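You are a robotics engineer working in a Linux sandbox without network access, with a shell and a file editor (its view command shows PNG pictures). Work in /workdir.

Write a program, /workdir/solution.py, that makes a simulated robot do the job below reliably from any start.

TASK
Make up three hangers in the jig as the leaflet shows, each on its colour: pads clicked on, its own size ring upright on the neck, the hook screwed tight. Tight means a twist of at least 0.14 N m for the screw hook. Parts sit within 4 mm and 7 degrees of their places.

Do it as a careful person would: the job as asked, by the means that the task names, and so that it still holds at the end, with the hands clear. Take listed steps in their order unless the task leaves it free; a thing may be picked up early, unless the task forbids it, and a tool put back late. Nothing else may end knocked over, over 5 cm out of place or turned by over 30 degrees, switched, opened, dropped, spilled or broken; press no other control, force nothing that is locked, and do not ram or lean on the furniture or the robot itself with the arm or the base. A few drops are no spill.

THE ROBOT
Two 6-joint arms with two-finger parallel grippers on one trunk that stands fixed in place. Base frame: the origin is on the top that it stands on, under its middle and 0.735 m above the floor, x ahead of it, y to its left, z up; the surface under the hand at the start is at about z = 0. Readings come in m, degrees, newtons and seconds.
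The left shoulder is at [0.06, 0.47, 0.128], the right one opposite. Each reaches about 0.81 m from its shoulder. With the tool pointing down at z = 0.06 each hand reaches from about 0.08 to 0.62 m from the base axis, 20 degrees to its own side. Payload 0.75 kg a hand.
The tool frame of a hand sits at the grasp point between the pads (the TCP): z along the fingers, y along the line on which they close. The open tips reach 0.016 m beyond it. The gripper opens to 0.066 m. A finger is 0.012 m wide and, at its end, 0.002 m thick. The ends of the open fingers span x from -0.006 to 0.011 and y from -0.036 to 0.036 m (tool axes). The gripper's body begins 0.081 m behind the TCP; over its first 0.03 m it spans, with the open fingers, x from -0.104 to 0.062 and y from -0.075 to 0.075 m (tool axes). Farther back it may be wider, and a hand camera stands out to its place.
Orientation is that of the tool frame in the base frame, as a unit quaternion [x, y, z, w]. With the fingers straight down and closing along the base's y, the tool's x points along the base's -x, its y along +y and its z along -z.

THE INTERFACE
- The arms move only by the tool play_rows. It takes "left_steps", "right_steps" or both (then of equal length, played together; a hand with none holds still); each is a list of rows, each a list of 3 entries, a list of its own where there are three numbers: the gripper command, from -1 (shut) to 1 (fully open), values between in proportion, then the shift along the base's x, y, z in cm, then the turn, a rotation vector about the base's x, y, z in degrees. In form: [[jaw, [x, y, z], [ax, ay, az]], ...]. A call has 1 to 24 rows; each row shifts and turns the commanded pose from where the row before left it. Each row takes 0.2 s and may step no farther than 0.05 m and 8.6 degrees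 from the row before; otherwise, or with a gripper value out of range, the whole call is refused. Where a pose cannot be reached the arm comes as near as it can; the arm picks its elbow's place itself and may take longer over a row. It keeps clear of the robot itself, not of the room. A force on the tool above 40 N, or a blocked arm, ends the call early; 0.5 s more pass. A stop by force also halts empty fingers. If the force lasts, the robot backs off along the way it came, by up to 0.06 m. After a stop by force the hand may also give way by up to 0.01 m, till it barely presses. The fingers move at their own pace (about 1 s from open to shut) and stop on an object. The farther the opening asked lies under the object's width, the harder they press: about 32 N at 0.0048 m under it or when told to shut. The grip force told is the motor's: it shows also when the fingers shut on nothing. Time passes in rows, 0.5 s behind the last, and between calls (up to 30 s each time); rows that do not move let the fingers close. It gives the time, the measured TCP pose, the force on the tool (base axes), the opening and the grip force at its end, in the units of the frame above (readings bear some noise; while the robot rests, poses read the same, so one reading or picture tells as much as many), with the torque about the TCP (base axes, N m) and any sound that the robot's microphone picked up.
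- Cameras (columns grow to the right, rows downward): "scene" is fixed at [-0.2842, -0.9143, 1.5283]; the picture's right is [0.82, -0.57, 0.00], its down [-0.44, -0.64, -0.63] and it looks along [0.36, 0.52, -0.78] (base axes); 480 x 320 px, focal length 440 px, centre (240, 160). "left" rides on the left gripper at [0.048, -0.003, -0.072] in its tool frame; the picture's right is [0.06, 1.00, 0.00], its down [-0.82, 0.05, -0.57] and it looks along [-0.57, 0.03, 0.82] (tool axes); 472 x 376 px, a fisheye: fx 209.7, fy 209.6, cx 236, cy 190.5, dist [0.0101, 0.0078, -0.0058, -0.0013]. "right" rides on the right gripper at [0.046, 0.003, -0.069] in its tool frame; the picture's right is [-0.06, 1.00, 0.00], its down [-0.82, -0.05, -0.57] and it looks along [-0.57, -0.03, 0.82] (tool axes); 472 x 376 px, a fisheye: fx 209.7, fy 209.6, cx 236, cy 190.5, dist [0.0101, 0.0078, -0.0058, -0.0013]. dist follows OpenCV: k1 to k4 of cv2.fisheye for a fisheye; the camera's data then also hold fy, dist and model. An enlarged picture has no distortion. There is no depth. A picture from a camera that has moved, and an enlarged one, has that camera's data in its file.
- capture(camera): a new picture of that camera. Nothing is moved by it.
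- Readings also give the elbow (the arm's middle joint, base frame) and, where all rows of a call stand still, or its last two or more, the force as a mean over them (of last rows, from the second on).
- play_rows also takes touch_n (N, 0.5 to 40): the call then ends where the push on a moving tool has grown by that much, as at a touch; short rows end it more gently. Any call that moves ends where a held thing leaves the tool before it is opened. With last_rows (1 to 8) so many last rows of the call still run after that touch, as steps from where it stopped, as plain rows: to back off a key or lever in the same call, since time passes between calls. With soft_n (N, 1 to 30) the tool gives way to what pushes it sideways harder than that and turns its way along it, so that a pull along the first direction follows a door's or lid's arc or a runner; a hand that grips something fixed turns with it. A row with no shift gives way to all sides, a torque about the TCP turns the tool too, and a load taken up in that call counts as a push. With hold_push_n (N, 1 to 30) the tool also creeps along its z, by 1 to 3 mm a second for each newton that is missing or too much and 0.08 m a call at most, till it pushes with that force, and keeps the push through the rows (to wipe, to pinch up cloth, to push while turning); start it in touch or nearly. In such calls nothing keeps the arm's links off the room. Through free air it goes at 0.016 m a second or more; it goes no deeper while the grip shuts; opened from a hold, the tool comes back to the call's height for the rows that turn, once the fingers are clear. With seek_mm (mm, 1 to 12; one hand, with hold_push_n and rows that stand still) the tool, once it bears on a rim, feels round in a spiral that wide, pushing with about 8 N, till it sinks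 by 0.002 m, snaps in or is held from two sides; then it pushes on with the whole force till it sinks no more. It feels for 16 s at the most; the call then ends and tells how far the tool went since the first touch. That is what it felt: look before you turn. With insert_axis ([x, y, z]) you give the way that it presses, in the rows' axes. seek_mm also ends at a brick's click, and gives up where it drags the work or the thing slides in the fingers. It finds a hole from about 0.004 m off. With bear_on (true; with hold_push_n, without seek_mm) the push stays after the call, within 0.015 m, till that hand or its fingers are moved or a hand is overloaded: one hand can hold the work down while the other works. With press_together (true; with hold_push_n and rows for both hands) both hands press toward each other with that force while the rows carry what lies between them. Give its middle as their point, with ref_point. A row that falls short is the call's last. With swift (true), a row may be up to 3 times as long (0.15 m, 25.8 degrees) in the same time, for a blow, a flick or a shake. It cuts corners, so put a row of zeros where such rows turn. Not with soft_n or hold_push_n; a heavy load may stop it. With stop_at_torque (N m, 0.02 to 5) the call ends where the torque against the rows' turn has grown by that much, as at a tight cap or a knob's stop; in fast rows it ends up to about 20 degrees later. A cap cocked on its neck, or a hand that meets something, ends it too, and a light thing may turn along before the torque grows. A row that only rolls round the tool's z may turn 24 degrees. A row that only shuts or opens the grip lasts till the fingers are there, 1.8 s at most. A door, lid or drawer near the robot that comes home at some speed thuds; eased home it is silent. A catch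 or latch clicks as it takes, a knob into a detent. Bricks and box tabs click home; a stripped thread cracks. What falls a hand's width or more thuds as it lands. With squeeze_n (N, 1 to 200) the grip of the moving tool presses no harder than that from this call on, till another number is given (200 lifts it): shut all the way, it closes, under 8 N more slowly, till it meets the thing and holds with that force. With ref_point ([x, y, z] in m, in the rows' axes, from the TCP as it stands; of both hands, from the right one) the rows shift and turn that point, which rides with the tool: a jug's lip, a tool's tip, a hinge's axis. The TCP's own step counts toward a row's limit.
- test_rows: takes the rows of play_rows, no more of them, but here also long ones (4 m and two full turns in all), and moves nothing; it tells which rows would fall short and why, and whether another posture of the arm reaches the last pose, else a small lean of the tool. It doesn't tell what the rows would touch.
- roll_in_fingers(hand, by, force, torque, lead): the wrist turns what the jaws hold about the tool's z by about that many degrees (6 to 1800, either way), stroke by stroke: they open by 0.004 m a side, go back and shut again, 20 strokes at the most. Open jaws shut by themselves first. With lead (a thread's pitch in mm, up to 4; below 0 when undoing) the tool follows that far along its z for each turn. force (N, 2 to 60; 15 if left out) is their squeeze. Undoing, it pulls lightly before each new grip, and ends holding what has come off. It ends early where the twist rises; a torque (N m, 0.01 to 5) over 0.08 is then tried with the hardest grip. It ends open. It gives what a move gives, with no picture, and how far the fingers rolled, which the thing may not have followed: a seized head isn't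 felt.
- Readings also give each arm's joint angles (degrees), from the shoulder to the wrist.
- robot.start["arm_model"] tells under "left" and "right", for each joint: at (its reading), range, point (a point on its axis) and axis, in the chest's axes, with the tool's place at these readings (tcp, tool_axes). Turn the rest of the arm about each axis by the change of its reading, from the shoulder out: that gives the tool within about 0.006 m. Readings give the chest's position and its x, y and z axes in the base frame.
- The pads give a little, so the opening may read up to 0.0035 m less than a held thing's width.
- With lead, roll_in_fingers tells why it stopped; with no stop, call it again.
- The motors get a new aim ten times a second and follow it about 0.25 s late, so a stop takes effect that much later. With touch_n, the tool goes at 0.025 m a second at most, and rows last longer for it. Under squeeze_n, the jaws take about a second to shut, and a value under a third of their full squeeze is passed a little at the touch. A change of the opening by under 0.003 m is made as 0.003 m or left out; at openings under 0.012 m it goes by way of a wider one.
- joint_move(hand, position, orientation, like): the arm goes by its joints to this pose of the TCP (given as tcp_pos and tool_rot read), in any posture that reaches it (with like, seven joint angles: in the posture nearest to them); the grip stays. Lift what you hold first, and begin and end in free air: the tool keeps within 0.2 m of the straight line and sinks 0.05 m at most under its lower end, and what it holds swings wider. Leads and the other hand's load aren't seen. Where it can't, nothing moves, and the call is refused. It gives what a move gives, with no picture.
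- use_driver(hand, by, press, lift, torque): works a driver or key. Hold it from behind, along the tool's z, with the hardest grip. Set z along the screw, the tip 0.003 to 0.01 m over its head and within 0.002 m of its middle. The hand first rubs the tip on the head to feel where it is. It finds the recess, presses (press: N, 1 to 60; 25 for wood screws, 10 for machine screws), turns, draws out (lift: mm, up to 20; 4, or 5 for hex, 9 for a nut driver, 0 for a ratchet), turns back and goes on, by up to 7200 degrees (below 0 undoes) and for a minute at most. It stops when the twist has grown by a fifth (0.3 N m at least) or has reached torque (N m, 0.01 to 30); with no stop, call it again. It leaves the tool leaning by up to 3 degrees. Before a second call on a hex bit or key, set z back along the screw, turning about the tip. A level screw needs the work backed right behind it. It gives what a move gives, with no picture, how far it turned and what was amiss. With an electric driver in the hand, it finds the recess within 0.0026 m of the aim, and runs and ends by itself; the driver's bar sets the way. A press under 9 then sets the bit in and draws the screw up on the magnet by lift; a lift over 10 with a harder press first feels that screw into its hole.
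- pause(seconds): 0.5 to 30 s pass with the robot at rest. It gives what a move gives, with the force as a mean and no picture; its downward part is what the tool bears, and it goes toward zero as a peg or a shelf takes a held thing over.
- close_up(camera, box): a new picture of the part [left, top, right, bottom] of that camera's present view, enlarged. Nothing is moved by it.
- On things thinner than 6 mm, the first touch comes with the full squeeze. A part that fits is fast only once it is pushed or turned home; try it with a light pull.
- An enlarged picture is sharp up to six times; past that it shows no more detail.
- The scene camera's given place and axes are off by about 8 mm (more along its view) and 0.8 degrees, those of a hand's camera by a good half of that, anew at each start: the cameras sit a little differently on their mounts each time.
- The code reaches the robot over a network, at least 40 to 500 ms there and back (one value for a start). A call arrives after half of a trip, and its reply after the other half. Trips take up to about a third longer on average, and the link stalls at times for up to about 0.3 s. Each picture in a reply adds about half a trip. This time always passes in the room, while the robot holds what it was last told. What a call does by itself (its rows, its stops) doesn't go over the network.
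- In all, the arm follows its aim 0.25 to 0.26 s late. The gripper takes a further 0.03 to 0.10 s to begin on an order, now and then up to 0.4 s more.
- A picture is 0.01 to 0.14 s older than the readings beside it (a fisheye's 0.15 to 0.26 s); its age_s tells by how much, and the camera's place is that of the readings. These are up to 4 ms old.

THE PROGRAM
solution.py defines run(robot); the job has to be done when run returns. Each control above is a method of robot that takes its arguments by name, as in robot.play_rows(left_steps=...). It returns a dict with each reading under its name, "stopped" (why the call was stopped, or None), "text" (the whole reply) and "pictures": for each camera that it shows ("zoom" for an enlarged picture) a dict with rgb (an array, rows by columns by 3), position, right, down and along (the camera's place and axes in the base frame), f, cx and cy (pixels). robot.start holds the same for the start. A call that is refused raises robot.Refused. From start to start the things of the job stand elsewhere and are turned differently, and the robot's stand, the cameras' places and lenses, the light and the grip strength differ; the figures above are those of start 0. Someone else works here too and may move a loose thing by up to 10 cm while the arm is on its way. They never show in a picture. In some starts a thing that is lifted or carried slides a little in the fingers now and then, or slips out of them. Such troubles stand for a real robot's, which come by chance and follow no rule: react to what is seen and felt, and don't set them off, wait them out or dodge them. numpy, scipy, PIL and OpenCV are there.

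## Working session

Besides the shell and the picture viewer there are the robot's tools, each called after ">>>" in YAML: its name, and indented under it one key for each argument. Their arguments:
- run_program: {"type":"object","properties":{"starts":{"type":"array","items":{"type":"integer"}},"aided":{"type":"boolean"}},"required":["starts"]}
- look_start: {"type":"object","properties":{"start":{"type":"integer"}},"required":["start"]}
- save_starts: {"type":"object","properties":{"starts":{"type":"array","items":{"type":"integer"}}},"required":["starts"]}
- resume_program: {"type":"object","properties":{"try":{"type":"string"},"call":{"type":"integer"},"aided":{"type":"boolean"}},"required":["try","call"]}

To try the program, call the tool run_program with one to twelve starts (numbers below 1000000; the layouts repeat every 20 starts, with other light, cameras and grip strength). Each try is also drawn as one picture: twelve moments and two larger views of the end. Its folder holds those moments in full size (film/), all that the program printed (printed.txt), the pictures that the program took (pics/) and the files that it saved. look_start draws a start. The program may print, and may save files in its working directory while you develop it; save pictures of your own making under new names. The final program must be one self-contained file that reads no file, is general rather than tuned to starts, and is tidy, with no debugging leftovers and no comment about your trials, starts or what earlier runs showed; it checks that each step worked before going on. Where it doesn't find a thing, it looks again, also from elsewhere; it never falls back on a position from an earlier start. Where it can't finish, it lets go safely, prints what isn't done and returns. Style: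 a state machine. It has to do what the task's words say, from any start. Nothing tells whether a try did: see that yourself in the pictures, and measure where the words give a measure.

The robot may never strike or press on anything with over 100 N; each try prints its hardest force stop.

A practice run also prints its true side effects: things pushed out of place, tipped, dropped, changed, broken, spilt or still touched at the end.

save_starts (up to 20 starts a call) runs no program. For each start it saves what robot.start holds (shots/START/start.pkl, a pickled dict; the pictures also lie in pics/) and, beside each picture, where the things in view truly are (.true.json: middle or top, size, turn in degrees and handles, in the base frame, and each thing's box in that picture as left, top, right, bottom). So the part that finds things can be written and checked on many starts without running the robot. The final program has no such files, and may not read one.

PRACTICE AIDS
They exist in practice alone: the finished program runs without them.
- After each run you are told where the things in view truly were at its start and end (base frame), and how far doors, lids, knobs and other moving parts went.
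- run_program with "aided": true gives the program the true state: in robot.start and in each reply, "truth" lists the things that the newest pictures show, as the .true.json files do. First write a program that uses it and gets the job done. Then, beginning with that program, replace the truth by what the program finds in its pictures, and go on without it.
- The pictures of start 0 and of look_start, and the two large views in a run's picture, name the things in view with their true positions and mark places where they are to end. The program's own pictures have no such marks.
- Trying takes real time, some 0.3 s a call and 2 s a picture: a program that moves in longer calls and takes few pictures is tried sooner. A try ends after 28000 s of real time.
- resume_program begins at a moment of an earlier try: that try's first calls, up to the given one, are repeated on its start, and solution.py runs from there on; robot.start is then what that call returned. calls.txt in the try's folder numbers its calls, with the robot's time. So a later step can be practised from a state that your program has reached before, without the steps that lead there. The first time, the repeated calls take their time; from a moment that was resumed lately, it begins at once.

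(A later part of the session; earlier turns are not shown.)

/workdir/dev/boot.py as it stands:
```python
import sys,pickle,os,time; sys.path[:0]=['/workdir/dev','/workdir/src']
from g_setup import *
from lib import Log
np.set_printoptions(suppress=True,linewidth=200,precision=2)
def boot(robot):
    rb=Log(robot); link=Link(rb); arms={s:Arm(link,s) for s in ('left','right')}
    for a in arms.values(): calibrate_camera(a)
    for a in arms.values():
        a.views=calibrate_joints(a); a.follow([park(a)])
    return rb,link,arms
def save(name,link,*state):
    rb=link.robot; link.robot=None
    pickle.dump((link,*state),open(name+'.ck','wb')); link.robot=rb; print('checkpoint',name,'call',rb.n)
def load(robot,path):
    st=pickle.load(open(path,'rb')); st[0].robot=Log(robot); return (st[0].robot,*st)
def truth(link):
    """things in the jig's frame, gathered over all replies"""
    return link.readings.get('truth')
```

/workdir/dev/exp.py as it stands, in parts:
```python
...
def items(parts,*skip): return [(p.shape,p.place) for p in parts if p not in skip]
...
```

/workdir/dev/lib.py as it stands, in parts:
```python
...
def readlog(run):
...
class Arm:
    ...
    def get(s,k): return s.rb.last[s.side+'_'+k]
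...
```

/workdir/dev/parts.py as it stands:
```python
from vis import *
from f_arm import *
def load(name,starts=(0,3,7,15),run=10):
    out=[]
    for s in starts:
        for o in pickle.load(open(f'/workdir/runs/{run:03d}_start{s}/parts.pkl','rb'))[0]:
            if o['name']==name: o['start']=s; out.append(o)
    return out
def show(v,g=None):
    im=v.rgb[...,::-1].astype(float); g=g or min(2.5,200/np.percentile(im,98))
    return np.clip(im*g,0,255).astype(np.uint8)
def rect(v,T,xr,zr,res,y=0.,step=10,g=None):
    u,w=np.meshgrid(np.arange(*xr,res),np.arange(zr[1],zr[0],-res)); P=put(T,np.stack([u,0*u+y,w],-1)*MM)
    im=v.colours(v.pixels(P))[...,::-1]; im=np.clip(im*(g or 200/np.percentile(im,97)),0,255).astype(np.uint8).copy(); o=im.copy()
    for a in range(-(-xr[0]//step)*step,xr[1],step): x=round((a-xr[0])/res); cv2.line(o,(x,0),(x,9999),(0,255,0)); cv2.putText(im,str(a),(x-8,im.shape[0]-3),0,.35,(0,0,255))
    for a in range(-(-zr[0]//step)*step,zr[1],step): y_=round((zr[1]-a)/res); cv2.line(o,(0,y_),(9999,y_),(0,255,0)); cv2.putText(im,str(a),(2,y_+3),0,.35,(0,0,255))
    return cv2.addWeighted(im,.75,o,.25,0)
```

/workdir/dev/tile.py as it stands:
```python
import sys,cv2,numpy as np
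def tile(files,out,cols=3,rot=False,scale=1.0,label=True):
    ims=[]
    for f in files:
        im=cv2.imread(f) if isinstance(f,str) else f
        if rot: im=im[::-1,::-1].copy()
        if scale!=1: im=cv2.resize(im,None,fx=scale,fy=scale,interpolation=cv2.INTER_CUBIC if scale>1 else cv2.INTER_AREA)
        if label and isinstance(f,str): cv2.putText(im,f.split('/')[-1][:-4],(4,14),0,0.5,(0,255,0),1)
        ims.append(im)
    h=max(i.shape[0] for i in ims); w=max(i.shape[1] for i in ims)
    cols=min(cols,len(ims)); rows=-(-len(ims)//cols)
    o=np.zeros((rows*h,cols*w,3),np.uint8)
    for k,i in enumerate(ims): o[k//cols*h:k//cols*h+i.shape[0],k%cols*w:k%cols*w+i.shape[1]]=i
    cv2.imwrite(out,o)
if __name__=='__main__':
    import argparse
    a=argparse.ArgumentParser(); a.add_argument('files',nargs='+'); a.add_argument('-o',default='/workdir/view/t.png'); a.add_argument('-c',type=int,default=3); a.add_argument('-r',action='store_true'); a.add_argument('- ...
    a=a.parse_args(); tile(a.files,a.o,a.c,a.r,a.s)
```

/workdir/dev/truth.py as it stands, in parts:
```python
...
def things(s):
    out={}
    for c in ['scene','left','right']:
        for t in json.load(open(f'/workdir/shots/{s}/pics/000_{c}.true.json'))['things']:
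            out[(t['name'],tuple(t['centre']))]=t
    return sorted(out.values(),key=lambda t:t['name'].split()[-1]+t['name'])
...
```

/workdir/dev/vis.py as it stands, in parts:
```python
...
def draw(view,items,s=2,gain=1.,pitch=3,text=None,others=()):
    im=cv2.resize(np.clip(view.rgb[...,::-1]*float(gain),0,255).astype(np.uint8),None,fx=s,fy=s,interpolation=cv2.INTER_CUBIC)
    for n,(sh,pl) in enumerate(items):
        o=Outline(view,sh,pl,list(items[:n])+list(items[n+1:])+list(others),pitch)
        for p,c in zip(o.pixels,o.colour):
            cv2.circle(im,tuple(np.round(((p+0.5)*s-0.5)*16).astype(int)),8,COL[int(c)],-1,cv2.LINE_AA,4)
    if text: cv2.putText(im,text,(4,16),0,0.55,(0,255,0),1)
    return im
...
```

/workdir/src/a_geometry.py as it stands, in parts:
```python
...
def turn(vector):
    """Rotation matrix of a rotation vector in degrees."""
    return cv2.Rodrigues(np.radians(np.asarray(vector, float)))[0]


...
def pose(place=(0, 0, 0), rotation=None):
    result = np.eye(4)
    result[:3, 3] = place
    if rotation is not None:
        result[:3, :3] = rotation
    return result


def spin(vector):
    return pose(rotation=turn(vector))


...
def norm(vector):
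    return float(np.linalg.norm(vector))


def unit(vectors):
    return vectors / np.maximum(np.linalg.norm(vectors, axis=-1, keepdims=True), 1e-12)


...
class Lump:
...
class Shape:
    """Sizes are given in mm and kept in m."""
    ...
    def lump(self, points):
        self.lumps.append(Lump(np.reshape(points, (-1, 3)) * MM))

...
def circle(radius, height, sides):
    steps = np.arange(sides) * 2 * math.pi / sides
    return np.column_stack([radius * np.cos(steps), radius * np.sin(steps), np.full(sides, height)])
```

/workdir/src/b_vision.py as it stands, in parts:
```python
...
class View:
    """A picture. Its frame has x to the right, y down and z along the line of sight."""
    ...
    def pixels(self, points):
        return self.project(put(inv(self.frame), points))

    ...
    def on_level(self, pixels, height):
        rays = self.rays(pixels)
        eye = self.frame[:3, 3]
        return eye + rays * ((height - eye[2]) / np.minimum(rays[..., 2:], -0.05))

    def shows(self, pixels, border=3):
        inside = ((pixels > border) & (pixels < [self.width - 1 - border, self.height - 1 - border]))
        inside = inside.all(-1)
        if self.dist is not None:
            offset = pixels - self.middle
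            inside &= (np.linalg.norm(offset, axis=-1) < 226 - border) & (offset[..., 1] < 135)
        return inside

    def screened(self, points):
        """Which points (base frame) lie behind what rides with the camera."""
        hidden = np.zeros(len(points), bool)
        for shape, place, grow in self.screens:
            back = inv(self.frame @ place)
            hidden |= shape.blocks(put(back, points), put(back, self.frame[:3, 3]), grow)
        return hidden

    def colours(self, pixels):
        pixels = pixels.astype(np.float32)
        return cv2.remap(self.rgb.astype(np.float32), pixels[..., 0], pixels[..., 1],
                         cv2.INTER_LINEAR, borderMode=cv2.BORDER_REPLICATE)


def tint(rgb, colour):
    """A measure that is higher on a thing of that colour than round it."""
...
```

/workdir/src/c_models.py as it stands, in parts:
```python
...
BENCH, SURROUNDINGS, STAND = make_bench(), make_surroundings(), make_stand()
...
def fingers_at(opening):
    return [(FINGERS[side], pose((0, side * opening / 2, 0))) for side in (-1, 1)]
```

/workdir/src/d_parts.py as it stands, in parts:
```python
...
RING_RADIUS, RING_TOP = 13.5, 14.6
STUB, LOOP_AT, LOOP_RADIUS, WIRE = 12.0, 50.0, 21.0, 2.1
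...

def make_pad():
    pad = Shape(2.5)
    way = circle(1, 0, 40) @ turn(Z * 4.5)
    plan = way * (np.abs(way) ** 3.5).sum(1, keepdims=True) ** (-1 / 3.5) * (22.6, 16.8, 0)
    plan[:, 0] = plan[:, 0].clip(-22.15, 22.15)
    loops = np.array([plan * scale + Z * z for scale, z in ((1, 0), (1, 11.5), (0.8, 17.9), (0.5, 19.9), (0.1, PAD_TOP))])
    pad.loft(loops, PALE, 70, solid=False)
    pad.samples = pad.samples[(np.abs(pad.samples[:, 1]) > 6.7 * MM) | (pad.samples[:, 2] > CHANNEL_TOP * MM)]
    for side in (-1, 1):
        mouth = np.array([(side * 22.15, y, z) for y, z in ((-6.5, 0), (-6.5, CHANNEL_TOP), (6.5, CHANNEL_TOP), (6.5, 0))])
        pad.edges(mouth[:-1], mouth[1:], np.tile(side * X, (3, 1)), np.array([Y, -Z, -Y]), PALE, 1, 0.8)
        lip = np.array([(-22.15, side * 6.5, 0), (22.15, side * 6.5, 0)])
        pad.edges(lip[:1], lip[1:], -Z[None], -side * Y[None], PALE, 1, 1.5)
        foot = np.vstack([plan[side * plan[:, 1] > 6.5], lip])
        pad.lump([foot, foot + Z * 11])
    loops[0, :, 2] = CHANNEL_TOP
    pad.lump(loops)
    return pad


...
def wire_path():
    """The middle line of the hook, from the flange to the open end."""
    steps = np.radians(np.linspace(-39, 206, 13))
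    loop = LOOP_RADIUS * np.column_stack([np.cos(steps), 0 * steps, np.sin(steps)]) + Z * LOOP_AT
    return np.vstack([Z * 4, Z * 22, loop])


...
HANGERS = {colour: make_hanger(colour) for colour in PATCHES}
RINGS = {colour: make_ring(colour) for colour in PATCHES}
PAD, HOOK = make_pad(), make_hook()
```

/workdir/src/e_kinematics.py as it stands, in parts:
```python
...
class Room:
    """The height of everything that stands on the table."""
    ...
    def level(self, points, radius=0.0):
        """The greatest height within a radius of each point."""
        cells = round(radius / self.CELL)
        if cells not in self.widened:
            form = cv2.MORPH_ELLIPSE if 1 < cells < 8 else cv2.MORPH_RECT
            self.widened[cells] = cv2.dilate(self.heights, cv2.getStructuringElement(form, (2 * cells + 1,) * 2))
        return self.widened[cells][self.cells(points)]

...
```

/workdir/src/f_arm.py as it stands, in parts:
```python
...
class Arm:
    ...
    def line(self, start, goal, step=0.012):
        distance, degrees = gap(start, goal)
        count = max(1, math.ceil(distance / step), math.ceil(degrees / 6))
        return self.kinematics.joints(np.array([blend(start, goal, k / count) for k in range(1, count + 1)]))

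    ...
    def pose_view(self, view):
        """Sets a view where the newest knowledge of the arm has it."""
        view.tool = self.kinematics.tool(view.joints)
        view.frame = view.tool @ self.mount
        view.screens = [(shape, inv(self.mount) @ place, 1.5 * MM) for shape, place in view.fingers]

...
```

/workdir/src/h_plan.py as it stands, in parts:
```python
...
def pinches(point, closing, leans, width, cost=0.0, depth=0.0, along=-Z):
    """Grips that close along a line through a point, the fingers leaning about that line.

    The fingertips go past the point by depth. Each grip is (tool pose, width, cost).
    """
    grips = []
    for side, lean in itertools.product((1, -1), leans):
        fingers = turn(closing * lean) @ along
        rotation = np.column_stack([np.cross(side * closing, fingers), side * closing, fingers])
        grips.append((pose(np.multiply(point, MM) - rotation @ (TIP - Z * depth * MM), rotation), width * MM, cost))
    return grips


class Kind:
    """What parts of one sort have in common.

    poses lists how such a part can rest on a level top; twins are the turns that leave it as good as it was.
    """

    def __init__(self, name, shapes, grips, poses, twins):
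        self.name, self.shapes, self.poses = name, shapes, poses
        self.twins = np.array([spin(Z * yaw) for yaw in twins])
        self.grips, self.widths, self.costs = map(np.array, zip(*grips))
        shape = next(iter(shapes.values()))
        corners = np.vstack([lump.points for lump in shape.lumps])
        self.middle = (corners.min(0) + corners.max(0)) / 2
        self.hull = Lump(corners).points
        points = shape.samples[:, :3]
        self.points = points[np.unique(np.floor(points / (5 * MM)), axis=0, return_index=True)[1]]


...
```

```bash
cd /workdir/dev; python3 - <<'E'
from parts import *
from h_plan import *
ims=[]
for name,c in (('yellow size ring',YELLOW),('red size ring',RED),('blue size ring',BLUE)):
    os_=load(name); print(name,[(o['start'],list(o.keys())) for o in os_][:1],len(os_))
    o=os_[0]; print({k:(type(v),len(v) if hasattr(v,'__len__') else v) for k,v in o.items()})
E
sed -n 1,25p pm.py
```

```text
yellow size ring [] 0
from parts import *
from bundle import bundle,nudge as nd
XS=[0,13,22,31,42,55,66,74,82,90,136,140]
HP=dict(**{f't{i}':z for i,z in enumerate([72.5,72.5,70.5,65.5,56.5,44,34.5,29.5,27,26,26,22])},**{f'b{i}':z for i,z in enumerate([44.,44,43,38.5,30,19,9,3.5,0.8,0,0,4])},
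        w0=5.,w1=5.5,w2=6.,w3=4.5,bev=1.,nr=7.5,ntop=88.,cr=10.,ctop=71.,cbot=66.5,hr=3.,px=114.,pr=3.3,ptop=33.,pch=1.,L=140.)
def hanger(colour,**p):
    s=Shape(1.5); xs=np.array(XS[:-1]+[p['L']],float); w=np.interp(XS,[13,55,90,136,140],[p['w0'],p['w1'],p['w2'],p['w2'],p['w3']]); e=p['bev']
    half=[[(x,y,z) for y,z in ((h-e,b),(h,b+e),(h,t-e),(h-e,t),(e-h,t),(-h,t-e),(-h,b+e),(e-h,b))] for x,h,t,b in zip(xs,w,[p[f't{i}'] for i in range(12)],[p[f'b{i}'] for i in range(12)])]
    loops=np.concatenate([np.array(half[:0:-1])*[-1,1,1],half[1:]])
    s.loft(loops,colour,60,solid=False)
    for a,b in zip(loops,loops[1:]): s.lump([a,b])
    s.lathe([(p['cr'],p['cbot']),(p['cr'],p['ctop'])],ANY,spacing=.7)
    s.lathe([(p['nr'],p['ctop']-1),(p['nr'],p['ntop'])],ANY,spacing=.7)
    s.mark(circle(p['hr'],p['ntop'],16),DARK,.7)
    for k in (-1,1): s.lathe([(p['pr'],25),(p['pr'],p['ptop']-1.5),(p['pr']-p['pch'],p['ptop'])],ANY,(k*p['px'],0,0),16,spacing=.7)
    return s
PP=dict(a=22.,b=17.,n=4.,z1=12.,s2=.86,z2=18.3,s3=.5,z3=20.4,z4=21.,cw=6.75,ch=10.)
def pad(**p):
    s=Shape(1.); t=(np.arange(40)+.5)*2*np.pi/40; r=(np.abs(np.cos(t))**p['n']+np.abs(np.sin(t))**p['n'])**(-1/p['n'])
    plan=np.c_[p['a']*r*np.cos(t),p['b']*r*np.sin(t)]
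    loops=np.array([np.c_[plan*k,0*t+z] for k,z in ((1,0),(1,p['z1']),(p['s2'],p['z2']),(p['s3'],p['z3']),(.1,p['z4']))])
    s.loft(loops,PALE,70,solid=False,spacing=2.5)
    s.samples=s.samples[(np.abs(s.samples[:,1])>6.9*MM)|(s.samples[:,2]>10.2*MM)]
    x=p['a']*(1-(p['cw']/p['b'])**p['n'])**(1/p['n'])
    for k in (-1,1):Traceback (most recent call last):
  File "<stdin>", line 6, in <module>
IndexError: list index out of range
```

```bash
cd /workdir/dev; python3 - <<'E'
from parts import *
for o in pickle.load(open('/workdir/runs/010_start0/parts.pkl','rb'))[0]: print(o['name'],{k:(len(v) if isinstance(v,list) else type(v).__name__) for k,v in o.items()})
E
sed -n 40,60p pm.py | cut -c1-220
```

```text
hook {'name': 'str', 't': 'dict', 'c': 'ndarray', 'side': 'str', 'whole': 'View', 'zoom': 'View', 'found': 'bool'}
hook {'name': 'str', 't': 'dict', 'c': 'ndarray', 'side': 'str', 'whole': 'View', 'zoom': 'View', 'found': 'bool'}
hook {'name': 'str', 't': 'dict', 'c': 'ndarray', 'side': 'str', 'whole': 'View', 'zoom': 'View', 'found': 'bool'}
hook {'name': 'str', 't': 'dict', 'c': 'ndarray', 'side': 'str', 'whole': 'View', 'zoom': 'View', 'found': 'bool'}
hook {'name': 'str', 't': 'dict', 'c': 'ndarray', 'side': 'str', 'whole': 'View', 'zoom': 'View', 'found': 'bool'}
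hook {'name': 'str', 't': 'dict', 'c': 'ndarray', 'side': 'str', 'whole': 'View', 'zoom': 'View', 'found': 'bool'}
hook {'name': 'str', 't': 'dict', 'c': 'ndarray', 'side': 'str', 'whole': 'View', 'zoom': 'View', 'found': 'bool'}
hook {'name': 'str', 't': 'dict', 'c': 'ndarray', 'side': 'str', 'whole': 'View', 'zoom': 'View', 'found': 'bool'}
hook {'name': 'str', 't': 'dict', 'c': 'ndarray', 'side': 'str', 'whole': 'View', 'zoom': 'View', 'found': 'bool'}
hook {'name': 'str', 't': 'dict', 'c': 'ndarray', 'side': 'str', 'whole': 'View', 'zoom': 'View', 'found': 'bool'}
pad {'name': 'str', 't': 'dict', 'c': 'ndarray', 'side': 'str', 'whole': 'View', 'zoom': 'View', 'found': 'bool'}
pad {'name': 'str', 't': 'dict', 'c': 'ndarray', 'side': 'str', 'whole': 'View', 'zoom': 'View', 'found': 'bool'}
pad {'name': 'str', 't': 'dict', 'c': 'ndarray', 'side': 'str', 'whole': 'View', 'zoom': 'View', 'found': 'bool'}
pad {'name': 'str', 't': 'dict', 'c': 'ndarray', 'side': 'str', 'whole': 'View', 'zoom': 'View', 'found': 'bool'}
pad {'name': 'str', 't': 'dict', 'c': 'ndarray', 'side': 'str', 'whole': 'View', 'zoom': 'View', 'found': 'bool'}
pad {'name': 'str', 't': 'dict', 'c': 'ndarray', 'side': 'str', 'whole': 'View', 'zoom': 'View', 'found': 'bool'}
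pad {'name': 'str', 't': 'dict', 'c': 'ndarray', 'side': 'str', 'whole': 'View', 'zoom': 'View', 'found': 'bool'}
pad {'name': 'str', 't': 'dict', 'c': 'ndarray', 'side': 'str', 'whole': 'View', 'zoom': 'View', 'found': 'bool'}
pad {'name': 'str', 't': 'dict', 'c': 'ndarray', 'side': 'str', 'whole': 'View', 'zoom': 'View', 'found': 'bool'}
pad {'name': 'str', 't': 'dict', 'c': 'ndarray', 'side': 'str', 'whole': 'View', 'zoom': 'View', 'found': 'bool'}
ring {'name': 'str', 't': 'dict', 'c': 'ndarray', 'side': 'str', 'whole': 'View', 'zoom': 'View', 'found': 'bool'}
ring {'name': 'str', 't': 'dict', 'c': 'ndarray', 'side': 'str', 'whole': 'View', 'zoom': 'View', 'found': 'bool'}
ring {'name': 'str', 't': 'dict', 'c': 'ndarray', 'side': 'str', 'whole': 'View', 'zoom': 'View', 'found': 'bool'}
ring {'name': 'str', 't': 'dict', 'c': 'ndarray', 'side': 'str', 'whole': 'View', 'zoom': 'View', 'found': 'bool'}
ring {'name': 'str', 't': 'dict', 'c': 'ndarray', 'side': 'str', 'whole': 'View', 'zoom': 'View', 'found': 'bool'}
ring {'name': 'str', 't': 'dict', 'c': 'ndarray', 'side': 'str', 'whole': 'View', 'zoom': 'View', 'found': 'bool'}
ring {'name': 'str', 't': 'dict', 'c': 'ndarray', 'side': 'str', 'whole': 'View', 'zoom': 'View', 'found': 'bool'}
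ring {'name': 'str', 't': 'dict', 'c': 'ndarray', 'side': 'str', 'whole': 'View', 'zoom': 'View', 'found': 'bool'}
ring {'name': 'str', 't': 'dict', 'c': 'ndarray', 'side': 'str', 'whole': 'View', 'zoom': 'View', 'found': 'bool'}
ring {'name': 'str', 't': 'dict', 'c': 'ndarray', 'side': 'str', 'whole': 'View', 'zoom': 'View', 'found': 'bool'}
neck {'name': 'str', 't': 'dict', 'c': 'ndarray', 'side': 'str', 'whole': 'View', 'zoom': 'View', 'found': 'bool'}
neck {'name': 'str', 't': 'dict', 'c': 'ndarray', 'side': 'str', 'whole': 'View', 'zoom': 'View', 'found': 'bool'}
neck {'name': 'str', 't': 'dict', 'c': 'ndarray', 'side': 'str', 'whole': 'View', 'zoom': 'View', 'found': 'bool'}
neck {'name': 'str', 't': 'dict', 'c': 'ndarray', 'side': 'str', 'whole': 'View', 'zoom': 'View', 'found': 'bool'}
neck {'name': 'str', 't': 'dict', 'c': 'ndarray', 'side': 'str', 'whole': 'View', 'zoom': 'View', 'found': 'bool'}
end {'name': 'str', 't': 'dict', 'c': 'ndarray', 'side': 'str', 'whole': 'View', 'zoom': 'View', 'found': 'bool'}
end {'name': 'str', 't': 'dict', 'c': 'ndarray', 'side': 'str', 'whole': 'View', 'zoom': 'View', 'found': 'bool'}
end {'name': 'str', 't': 'dict', 'c': 'ndarray', 'side': 'str', 'whole': 'View', 'zoom': 'View', 'found': 'bool'}
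hanger {'name': 'str', 't': 'dict', 'c': 'ndarray', 'side': 'str', 'whole': 'View', 'zoom': 'View', 'found': 'bool'}
hanger {'name': 'str', 't': 'dict', 'c': 'ndarray', 'side': 'str', 'whole': 'View', 'zoom': 'View', 'found': 'bool'}
hanger {'name': 'str', 't': 'dict', 'c': 'ndarray', 'side': 'str', 'whole': 'View', 'zoom': 'View', 'found': 'bool'}
hanger {'name': 'str', 't': 'dict', 'c': 'ndarray', 'side': 'str', 'whole': 'View', 'zoom': 'View', 'found': 'bool'}
    s=Shape(1.); a=np.radians(np.linspace(p['a0'],p['a1'],13))
    path=np.vstack([[(0,0,2),(0,0,p['k'])],np.c_[p['cx']+p['R']*np.cos(a),0*a,p['cz']+p['R']*np.sin(a)]])
    d=unit(np.diff(path,axis=0)); t=unit(np.vstack([d[:1],d[1:]+d[:-1],d[-1:]])); n=np.cross(Y,t); c=circle(p['w'],0,12)
    n/=np.r_[1,(t[1:]*d).sum(1)][:,None]
    loops=path[:,None]+c[:,:1]*n[:,None]+c[:,1:2]*Y
    s.loft(loops,METAL,179,solid=False,spacing=1.3)
    for u,v in zip(loops,loops[1:]): s.lump([u,v])
    s.lathe([(p['fr'],0),(p['fr'],p['ft']),(3,p['fd'])],METAL,spacing=.7)
    s.lathe([(p['sr']-p['sc'],-p['sl']),(p['sr'],1.5-p['sl']),(p['sr'],0.5)],METAL,sides=16,crease=179,spacing=.7)
    return s
def group(obs,key,T,sig=(2,2,1,1,1,3),whole=False):
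    vs=[o['zoom'] for o in obs if o['found']]; fr=[v.frame.copy() for v in vs]
    for v in vs: v.rs=2
    def f(x): return [(v,fr[i]@nd(x[6+6*i:12+6*i]),key,T@nd(x[:6]),[]) for i,v in enumerate(vs)]
    return dict(x=np.zeros(6+6*len(vs)),sigma=np.r_[sig,np.tile([.4,.4,.3,.12,.12,.1],len(vs))],obs=f)
def sheet(groups,S,name='../view/t.png',n=12,cols=4,scale=.8):
    ims=[]
    for g in groups:
        for v,fr,key,pl,_ in g['obs'](g['x']):
            v.frame=fr; ims.append(draw(v,[(S[key],pl)],1,200/np.percentile(v.rgb,98),pitch=5))
    tile(ims[:n],name,cols,scale=scale)
```

```bash
cd /workdir/dev; python3 - <<'E'
from parts import *
from h_plan import *
CN={'yellow':YELLOW,'red':RED,'blue':BLUE}
rows={}
for o in load('ring'):
    if o['t']['tilt']>5 or not o['found']: continue
    c=CN[o['t']['name'].split()[0]]; v=o['zoom']; 
    T=pose(o['c']-Z*.0073)
    f=Fit([v],[(RINGS[c],np.eye(4))],T,np.array([.003]*3+[1,1,1]),(30,15,8,4,3)); T=pose(f.pivot[:3,3],turn(Z*o['t']['yaw']))
    a=np.radians(np.arange(0,360,.5)); z=np.arange(14.6,0,-.118)
    P=np.stack(np.broadcast_arrays(13.5*np.cos(a),13.5*np.sin(a),z[:,None]),-1)*MM; W=put(T,P)
    vis=(unit(v.frame[:3,3]-W)*(unit(P*[1,1,0])@T[:3,:3].T)).sum(-1)>.12
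    im=v.colours(v.pixels(W))*vis[...,None]; im=np.clip(im*200/np.percentile(im,99.5),0,255).astype(np.uint8)[...,::-1].copy()
    cv2.putText(im,'%d %.2f'%(o['start'],f.share),(2,12),0,.4,(0,255,0))
    rows.setdefault(c,[]).append(im)
print({k:len(v) for k,v in rows.items()})
tile([im for c in rows for im in rows[c][:6]],'../view/t.png',2)
E
```

```text
{5: 5, 6: 12}<stdin>:13: RuntimeWarning: invalid value encountered in divide
<stdin>:13: RuntimeWarning: invalid value encountered in cast
```

View /workdir/view/t.png

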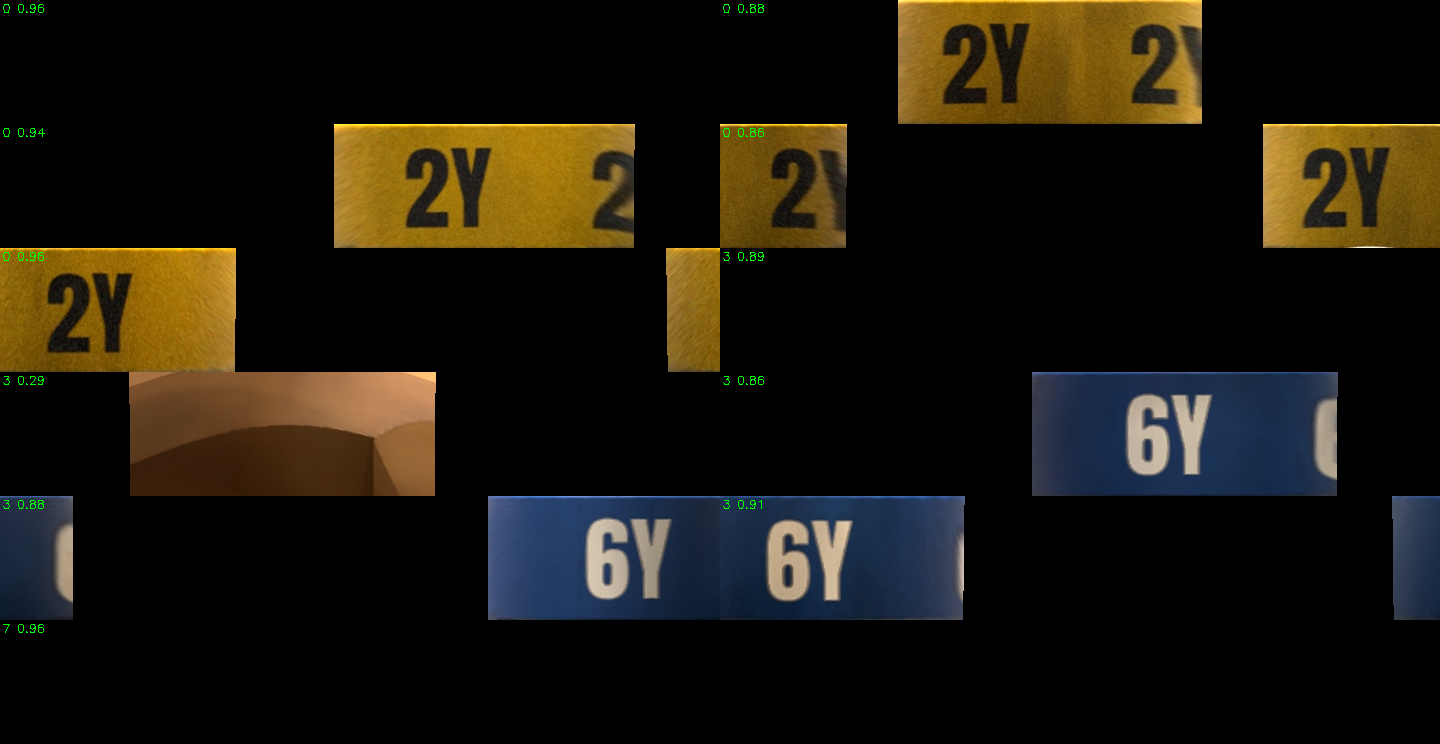

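```bash
cd /workdir; cat > src/h_kinds.py <<'E'
from g_setup import *  # DEV


# ---------------------------------------------------------------------------------------------
# Kinds of parts: how they can lie, and how they can be held
# ---------------------------------------------------------------------------------------------

TIP = np.array([3.5, 0, 16]) * MM
TILTS = np.array([turn((a, b, 0)) for a in range(-44, 45, 4) for b in range(-44, 45, 4) if math.hypot(a, b) < 45])


def pinches(point, closing, leans, width, cost=0.0, depth=0.0, along=-Z):
    """Grips that close along a line through a point, the fingers leaning about that line.

    The fingertips go past the point by depth. Each grip is (tool pose, width, cost).
    """
    grips = []
    for side, lean in itertools.product((1, -1), leans):
        fingers = turn(closing * lean) @ along
        rotation = np.column_stack([np.cross(side * closing, fingers), side * closing, fingers])
        grips.append((pose(np.multiply(point, MM) - rotation @ (TIP - Z * depth * MM), rotation), width * MM, cost))
    return grips


class Kind:
    """What parts of one sort have in common.

    rests lists how such a part can lie on a level top, as rotation vectors; the commonest come first.
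    twins are the turns about its own z that leave it as good as it was.
    """

    def __init__(self, name, shapes, count, weight_at, rests, twins, grips):
        self.name, self.shapes, self.count = name, shapes, count
        self.middle = Z * weight_at * MM
        self.twins = np.array([spin(Z * yaw) for yaw in twins])
        self.grips, self.widths, self.costs = map(np.array, zip(*grips))
        shape = next(iter(shapes.values()))
        self.hull = Lump(np.vstack([lump.points for lump in shape.lumps])).points
        points = np.vstack([self.hull, shape.samples[:, :3]])
        self.points = points[np.unique(np.floor(points / (3 * MM)), axis=0, return_index=True)[1]]
        self.rests = [self.laid(turn(vector), np.zeros(3)) for vector in rests]

    def laid(self, rotation, spot):
        """The pose, so turned, that has its middle over a spot and its lowest point at that height."""
        return pose(spot - rotation @ self.middle * (X + Y) - Z * (self.hull @ rotation[2]).min(), rotation)

    def settled(self, place, room):
        """The pose near this one in which the part's weight lies lowest on what stands below."""
        centre = put(place, self.middle)
        arms = (self.points - self.middle) @ place[:3, :3].T @ np.swapaxes(TILTS, 1, 2)
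        heights = (room.level(arms + centre) - arms[..., 2]).max(1)
        best = np.argmin(heights - 2 * MM * TILTS[:, 2, 2])
        return pose((*centre[:2], heights[best]), TILTS[best] @ place[:3, :3]) @ pose(-self.middle)


HANGER_KIND = Kind(
    "hanger", HANGERS, 3, 33, [(0, 0, 0), (84, 0, 0)], (0, 180),
    [*pinches((27, 0, 51), Y, range(-20, 41, 10), 11.7), *pinches((-27, 0, 51), Y, range(-40, 21, 10), 11.7),
     *pinches((0, 0, 81), X, (*range(-75, -29, 15), *range(30, 76, 15)), 14.9, 4, depth=3)])
PAD_KIND = Kind(
    "pad", {ANY: PAD}, 6, 10, [(0, 0, 0), (180, 0, 0), (90, 0, 0), (0, 90, 0)], (0, 180),
    [*pinches((0, 0, 4.5), Y, range(-50, 51, 10), 33.6), *pinches((0, 0, 8), Y, range(-50, 51, 10), 33.6, 1),
     *pinches((0, 0, 7), Y, (*range(-180, -59, 15), *range(60, 180, 15)), 33.6, 2, depth=2),
     *pinches((0, 0, 10), X, range(-180, 180, 15), 44.3, 3, depth=3)])
RING_KIND = Kind(
    "ring", RINGS, 3, RING_TOP / 2, [(0, 0, 0), (90, 0, 0)], (0,),
    [grip for yaw in range(0, 180, 15) for grip in
     pinches((0, 0, RING_TOP / 2), turn(Z * yaw) @ Y, range(-180, 180, 15), 27, depth=2.5)])
HOOK_KIND = Kind(
    "hook", {ANY: HOOK}, 3, 24, [(99, 0, 0), (-99, 0, 0)], (0, 180),
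    [grip for yaw in range(-30, 31, 10) for grip in pinches(
        (0, 0, 1.5), turn(Z * yaw) @ X, (*range(-135, -44, 10), *range(45, 136, 10)), 20, abs(yaw) / 20, depth=3)])
KINDS = (HANGER_KIND, PAD_KIND, RING_KIND, HOOK_KIND)


class Part:
    def __init__(self, kind, colour, place):
        self.kind, self.colour, self.place = kind, colour, place
        self.shape = kind.shapes[colour]
        self.top_known = kind is not RING_KIND

    @property
    def centre(self):
        return put(self.place, self.kind.middle)


def lifted(poses, height):
    return pose(Z * height) @ poses


def backed(tools, distance):
    return tools @ pose(-Z * distance)
E
cat > src/i_find.py <<'E'
from h_kinds import *  # DEV


# ---------------------------------------------------------------------------------------------
# Finding parts in a picture. A hint is a kind, a colour and the poses that the part may have.
# ---------------------------------------------------------------------------------------------

FIXED = Room([(BENCH, np.eye(4)), (SURROUNDINGS, np.eye(4))])
CELL = 1.25 * MM


class Overhead:
    """What a view shows of the table round a spot, redrawn as seen from straight above."""

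    def __init__(self, view, spot, half=0.17):
        steps = np.arange(-half, half, CELL)
        self.points = np.stack(np.broadcast_arrays(spot[0] + steps, spot[1] + steps[:, None], 14 * MM), -1)
        pixels = view.pixels(self.points)
        self.rgb = view.colours(pixels)
        hidden = view.screened(self.points[::4, ::4].reshape(-1, 3)).reshape(self.points[::4, ::4].shape[:2])
        hidden = cv2.resize(cv2.dilate(hidden.astype(np.uint8), np.ones((3, 3))), pixels.shape[:2])
        self.clear = view.shows(pixels) & (hidden == 0) & (FIXED.level(self.points) < 0.06)

    def slopes(self, image):
        """The gradient as complex numbers."""
        image = cv2.GaussianBlur(image, (0, 0), 0.6)
        return (cv2.Sobel(image, cv2.CV_32F, 1, 0) + 1j * cv2.Sobel(image, cv2.CV_32F, 0, 1)) / 4

    def matches(self, field, patterns, least):
        """Where the field agrees with a pattern (points in the plane, complex values): spot, pattern, score."""
        size = len(field)
        spectrum = np.fft.fft2(field * self.clear)
        scores = []
        for points, values in patterns:
            kernel = np.zeros((size, size), complex)
            columns, rows = np.rint(points / CELL).astype(int).T
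            np.add.at(kernel, (rows, columns), values / len(values))
            scores.append(np.fft.ifft2(spectrum * np.fft.fft2(kernel).conj()).real.astype(np.float32))
        best = np.max(scores, 0)
        peaks = np.argwhere((best == cv2.dilate(best, np.ones((21, 21)))) & (best > least) & self.clear)
        peaks = sorted(map(tuple, peaks), key=lambda peak: -best[peak])
        return [(self.points[peak], int(np.argmax([score[peak] for score in scores])), best[peak]) for peak in peaks]


def trace(corners, place):
    """Points along a line of a shape (mm) as seen from above, and the directions to its right."""
    flat = put(place, np.asarray(corners) * MM)[:, :2]
    points, rights = [], []
    for a, b in zip(flat, flat[1:]):
        count = math.ceil(norm(b - a) / CELL)
        points += list(np.linspace(a, b, count, endpoint=False))
        rights += [-1j * complex(*unit(b - a))] * count
    return np.array(points), np.array(rights)


def pad_pattern(place):
    points, outward = trace(np.vstack([PAD_PLAN, PAD_PLAN[:1]]), place)
    return points, -outward


def hook_pattern(place):
    wire, flange = trace(np.vstack([-Z * STUB, wire_path()]), place), trace([(-10, 0, 1.5), (10, 0, 1.5)], place)
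    return np.vstack([wire[0], flange[0]]), np.append(wire[1], flange[1]) ** 2


def on_ray(view, kind, rotation, spot, room):
    """The resting pose that a view would show where it shows a spot."""
    pixel = view.pixels(spot)
    place = kind.laid(rotation, spot * (X + Y) + Z * room.level(spot))
    for _ in range(2):
        centre = view.on_level(pixel, put(place, kind.middle)[2])
        place = kind.settled(pose(centre, rotation) @ pose(-kind.middle), room)
    return place


def pad_hints(view, overhead, room):
    yaws = range(0, 180, 15)
    slopes = overhead.slopes(tint(overhead.rgb, PALE))
    patterns = [pad_pattern(spin(Z * yaw)) for yaw in yaws]
    field = slopes / (np.abs(slopes) + 0.02)
    field = cv2.GaussianBlur(field.real, (0, 0), 1) + 1j * cv2.GaussianBlur(field.imag, (0, 0), 1)
    for spot, n, score in overhead.matches(field, patterns, 0.15):
        yield score, ANY, spot, [turn(Z * yaws[n]) @ rest[:3, :3] for rest in PAD_KIND.rests]


def hook_hints(view, overhead, room):
    turns = [turn(Z * yaw) @ rest[:3, :3] for rest in HOOK_KIND.rests for yaw in range(0, 360, 8)]
    patterns = [hook_pattern(pose(rotation=rotation) @ pose(-HOOK_KIND.middle)) for rotation in turns]
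    slopes = overhead.slopes(np.log(overhead.rgb.sum(2) + 30)) ** 2
    real, imaginary, size = (cv2.GaussianBlur(x, (0, 0), 1.2) for x in (slopes.real, slopes.imag, np.abs(slopes)))
    for spot, n, score in overhead.matches((real + 1j * imaginary) / (size + 0.004), patterns, 0.2):
        yield score, ANY, spot, [turns[n]]
E
python3 - <<'E'
s=open('/workdir/src/d_parts.py').read()
s=s.replace('''def make_pad():
    pad = Shape(2.5)
    way = circle(1, 0, 40) @ turn(Z * 4.5)
    plan = way * (np.abs(way) ** 3.5).sum(1, keepdims=True) ** (-1 / 3.5) * (22.6, 16.8, 0)
    plan[:, 0] = plan[:, 0].clip(-22.15, 22.15)
''','''def pad_plan():
    way = circle(1, 0, 40) @ turn(Z * 4.5)
    plan = way * (np.abs(way) ** 3.5).sum(1, keepdims=True) ** (-1 / 3.5) * (22.6, 16.8, 0)
    return plan.clip(-22.15, 22.15)


def make_pad():
    pad = Shape(2.5)
    plan = pad_plan()
''')
open('/workdir/src/d_parts.py','w').write(s)
s=open('/workdir/src/i_find.py').read()
s=s.replace("np.vstack([PAD_PLAN, PAD_PLAN[:1]])","pad_plan()[[*range(40), 0]]")
open('/workdir/src/i_find.py','w').write(s)
E
cat > dev/sv.py <<'E'
from boot import *
from i_find import *
from truth import things
from lib import readlog
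from vis import draw
from tile import tile
SPOTS=np.array([(0,300),(0,60),(-80,-120),(80,-120),(80,-340),(-80,-340)])*MM
def survey_views(run,st):
    link,arms,_=pickle.load(open(f'/workdir/runs/{run:03d}_start{st}/surveyed.ck','rb'))
    out=[]
    for name,kw,r,tag,_ in readlog((run,st)):
        if 'time' in r: link.readings=r
        if tag=='survey' and name in('capture','close_up'):
            A=arms[kw['camera']]; v=View(list(r['pictures'].values())[0]); v.joints=A.joints; v.fingers=fingers_at(A.width); A.pose_view(v); v.side=A.side; out.append(v)
    return out,arms
def true(st):
    th=things(st%20); jig=[t for t in th if 'jig' in t['name']][0]
    for t in th: t['c']=np.array(t['centre'])-[*jig['centre'][:2],0]; t['kind']=t['name'].split()[-1]
    return th
E
cd dev; cat > t24.py <<'E'
from sv import *
res={}
t0=time.time()
for st in range(10):
    vs,_=survey_views(30,st); th=true(st)
    for k in range(4,12):
        v=vs[k]; o=Overhead(v,SPOTS[k//2])
        for kind,f,K in (('pad',pad_hints,PAD_KIND),('hook',hook_hints,HOOK_KIND)):
            for sc,c,spot,rots in f(v,o,FIXED):
                cen=spot+(rots[0]@(Z*.006) if kind=='hook' else 0)
                d,i=min((norm((t['c']-cen)[:2]),i) for i,t in enumerate(th) if t['kind']==kind)
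                res.setdefault((kind,k%2,st,i if d<.009 else -1),[]).append(round(float(sc),2))
    for kind in ('pad','hook'):
        for z in (0,1):
            print(st,kind,z,[max(res.get((kind,z,st,i),[0])) for i,t in enumerate(th) if t['kind']==kind],'false',sorted(res.get((kind,z,st,-1),[]))[::-1][:4],len(res.get((kind,z,st,-1),[])))
print(time.time()-t0)
E
python3 t24.py
```

```text
0 pad 0 [0.79, 0.67, 0.7, 0.61, 0.49, 0.57] false [0.4, 0.38, 0.38, 0.36] 163
0 pad 1 [0.79, 0.68, 0.7, 0.64, 0.49, 0.52] false [0.39, 0.39, 0.36, 0.36] 143
0 hook 0 [0.54, 0.55, 0.75] false [0.61, 0.55, 0.55, 0.55] 171
0 hook 1 [0.69, 0.68, 0.79] false [0.64, 0.62, 0.57, 0.56] 176
1 pad 0 [0.71, 0, 0.71, 0.79, 0.72] false [0.79, 0.4, 0.39, 0.37] 171
1 pad 1 [0.72, 0, 0.71, 0.78, 0.75] false [0.79, 0.43, 0.4, 0.37] 147
1 hook 0 [0.6, 0.79, 0.71] false [0.59, 0.58, 0.56, 0.56] 145
1 hook 1 [0.61, 0.79, 0.77] false [0.57, 0.56, 0.56, 0.55] 144
2 pad 0 [0.8, 0.78, 0.65, 0.58, 0.61, 0.64] false [0.45, 0.43, 0.43, 0.4] 145
2 pad 1 [0.8, 0.78, 0.58, 0.57, 0.6, 0.64] false [0.45, 0.44, 0.41, 0.4] 137
2 hook 0 [0.73, 0.77, 0.57] false [0.64, 0.58, 0.56, 0.55] 140
2 hook 1 [0.78, 0.84, 0.69] false [0.67, 0.63, 0.58, 0.56] 137
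3 pad 0 [0.72, 0.65, 0.82, 0.78, 0.46, 0.76] false [0.41, 0.38, 0.38, 0.37] 147
3 pad 1 [0.72, 0.61, 0.81, 0.78, 0.45, 0.75] false [0.41, 0.39, 0.39, 0.39] 136
3 hook 0 [0.73, 0.78, 0.65] false [0.63, 0.57, 0.57, 0.57] 169
3 hook 1 [0.8, 0.81, 0.72] false [0.66, 0.59, 0.59, 0.58] 169
4 pad 0 [0.54, 0.76, 0.66, 0.54, 0.78, 0.67] false [0.43, 0.38, 0.36, 0.35] 176
4 pad 1 [0.53, 0.77, 0.66, 0.53, 0.78, 0.67] false [0.4, 0.4, 0.37, 0.36] 163
4 hook 0 [0.64, 0.55, 0.76] false [0.58, 0.55, 0.54, 0.54] 163
4 hook 1 [0.73, 0.66, 0.83] false [0.62, 0.58, 0.56, 0.55] 174
5 pad 0 [0.8, 0.64, 0.52, 0.79, 0.7, 0.69] false [0.46, 0.44, 0.41, 0.4] 137
5 pad 1 [0.79, 0.64, 0.51, 0.79, 0.66, 0.68] false [0.47, 0.44, 0.37, 0.37] 152
5 hook 0 [0.68, 0.66, 0.47] false [0.59, 0.55, 0.53, 0.53] 170
5 hook 1 [0.71, 0.71, 0.56] false [0.59, 0.57, 0.56, 0.55] 180
6 pad 0 [0.81, 0, 0.78, 0.7, 0.78, 0] false [0.45, 0.44, 0.43, 0.42] 169
6 pad 1 [0.8, 0, 0.76, 0.68, 0.77, 0] false [0.39, 0.39, 0.38, 0.38] 156
6 hook 0 [0.43, 0.65, 0.77] false [0.58, 0.58, 0.58, 0.57] 175
6 hook 1 [0.53, 0.7, 0.79] false [0.62, 0.6, 0.6, 0.59] 168
7 pad 0 [0.8, 0.83, 0.73, 0.59, 0.55, 0.75] false [0.42, 0.41, 0.39, 0.39] 178
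7 pad 1 [0.79, 0.83, 0.71, 0.55, 0.54, 0.74] false [0.44, 0.41, 0.41, 0.38] 156
7 hook 0 [0.59, 0.77, 0.78] false [0.6, 0.59, 0.59, 0.58] 181
7 hook 1 [0.7, 0.81, 0.81] false [0.66, 0.65, 0.62, 0.62] 182
8 pad 0 [0, 0.68, 0.64, 0.64, 0.79, 0.57] false [0.46, 0.45, 0.44, 0.43] 138
8 pad 1 [0, 0.66, 0.65, 0.63, 0.77, 0.5] false [0.45, 0.44, 0.44, 0.41] 127
8 hook 0 [0.6, 0.73, 0.68] false [0.58, 0.58, 0.58, 0.58] 124
8 hook 1 [0.7, 0.78, 0.75] false [0.65, 0.6, 0.59, 0.58] 121
9 pad 0 [0.69, 0.73, 0.78, 0.4, 0.66, 0.82] false [0.44, 0.42, 0.41, 0.4] 138
9 pad 1 [0.68, 0.71, 0.78, 0.4, 0.58, 0.8] false [0.41, 0.4, 0.39, 0.38] 141
9 hook 0 [0.39, 0.44, 0.44] false [0.54, 0.54, 0.54, 0.54] 165
9 hook 1 [0.55, 0.58, 0.56] false [0.54, 0.54, 0.53, 0.53] 167
19.725295543670654
```

```bash
cd /workdir; python3 - <<'E'
s=open('/workdir/src/i_find.py').read()
a=s.index("    slopes = overhead.slopes(np.log(overhead.rgb.sum(2) + 30)) ** 2"); 
s=s[:a]+'''    shade = (100 * np.log((overhead.rgb[..., 2] + 22) / 22)).astype(np.uint8)
    slopes = overhead.slopes((shade - cv2.medianBlur(shade, 11).astype(np.float32)) / 100) ** 2
    real, imaginary, size = (cv2.GaussianBlur(x, (0, 0), 1.2) for x in (slopes.real, slopes.imag, np.abs(slopes)))
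    for spot, n, score in overhead.matches((real + 1j * imaginary) / (size + EPS), patterns, 0.2):
        yield score, ANY, spot, [turns[n]]
'''
s=s.replace("CELL = 1.25 * MM","CELL = 1.25 * MM\nEPS=0.004")
open('/workdir/src/i_find.py','w').write(s)
E
cd dev; cat > t24.py <<'E'
from sv import *
import i_find
data=[]
for st in range(10):
    vs,_=survey_views(30,st); data.append((st,true(st),[(vs[k],Overhead(vs[k],SPOTS[k//2])) for k in range(5,12,2)]))
for eps in (.001,.004):
  i_find.EPS=eps; ims=[]
  for st,th,vo in data:
    res={}
    for v,o in vo:
            for sc,c,spot,rots in hook_hints(v,o,FIXED):
                cen=spot+(rots[0]@(Z*.006))
                d,i=min((norm((t['c']-cen)[:2]),i) for i,t in enumerate(th) if t['kind']=='hook')
                if .009<d<.05: continue
                res.setdefault(i if d<.009 else -1,[]).append(round(float(sc),2))
                if d>.009: ims.append((sc,draw(v,[(HOOK,pose(spot,rots[0])@pose(-HOOK_KIND.middle))],1,200/np.percentile(v.rgb,98),pitch=3,text='%d %.2f'%(st,sc))))
    print(eps,st,[max(res.get(i,[0])) for i,t in enumerate(th) if t['kind']=='hook'],'false',sorted(res.get(-1,[]))[::-1][:4],len(res.get(-1,[])))
ims.sort(key=lambda x:-x[0]); tile([i for _,i in ims[:6]],'../view/t.png',3)
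E
python3 t24.py
```

```text
0.001 0 [0.7, 0.72, 0.79] false [0.49, 0.46, 0.45, 0.45] 170
0.001 1 [0.6, 0.8, 0.77] false [0.49, 0.48, 0.46, 0.46] 141
0.001 2 [0.78, 0.83, 0.71] false [0.49, 0.46, 0.46, 0.45] 131
0.001 3 [0.8, 0.81, 0.7] false [0.5, 0.47, 0.47, 0.46] 156
0.001 4 [0.73, 0.69, 0.82] false [0.5, 0.49, 0.47, 0.46] 162
0.001 5 [0.69, 0.7, 0.62] false [0.5, 0.49, 0.49, 0.48] 183
0.001 6 [0.6, 0.74, 0.79] false [0.53, 0.49, 0.47, 0.46] 140
0.001 7 [0.72, 0.82, 0.81] false [0.54, 0.47, 0.47, 0.47] 148
0.001 8 [0.7, 0.79, 0.74] false [0.48, 0.47, 0.46, 0.46] 126
0.001 9 [0.57, 0.58, 0.59] false [0.5, 0.46, 0.46, 0.45] 174
0.004 0 [0.67, 0.68, 0.78] false [0.47, 0.39, 0.38, 0.37] 133
0.004 1 [0.6, 0.79, 0.76] false [0.41, 0.39, 0.39, 0.38] 109
0.004 2 [0.77, 0.82, 0.68] false [0.37, 0.37, 0.35, 0.34] 97
0.004 3 [0.79, 0.8, 0.68] false [0.41, 0.4, 0.39, 0.38] 137
0.004 4 [0.71, 0.64, 0.82] false [0.48, 0.41, 0.4, 0.39] 126
0.004 5 [0.68, 0.68, 0.56] false [0.44, 0.43, 0.43, 0.4] 126
0.004 6 [0.53, 0.72, 0.78] false [0.45, 0.4, 0.39, 0.39] 114
0.004 7 [0.7, 0.81, 0.8] false [0.44, 0.42, 0.41, 0.38] 112
0.004 8 [0.69, 0.78, 0.73] false [0.38, 0.38, 0.37, 0.36] 90
0.004 9 [0.51, 0.54, 0.52] false [0.4, 0.39, 0.39, 0.39] 120
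```

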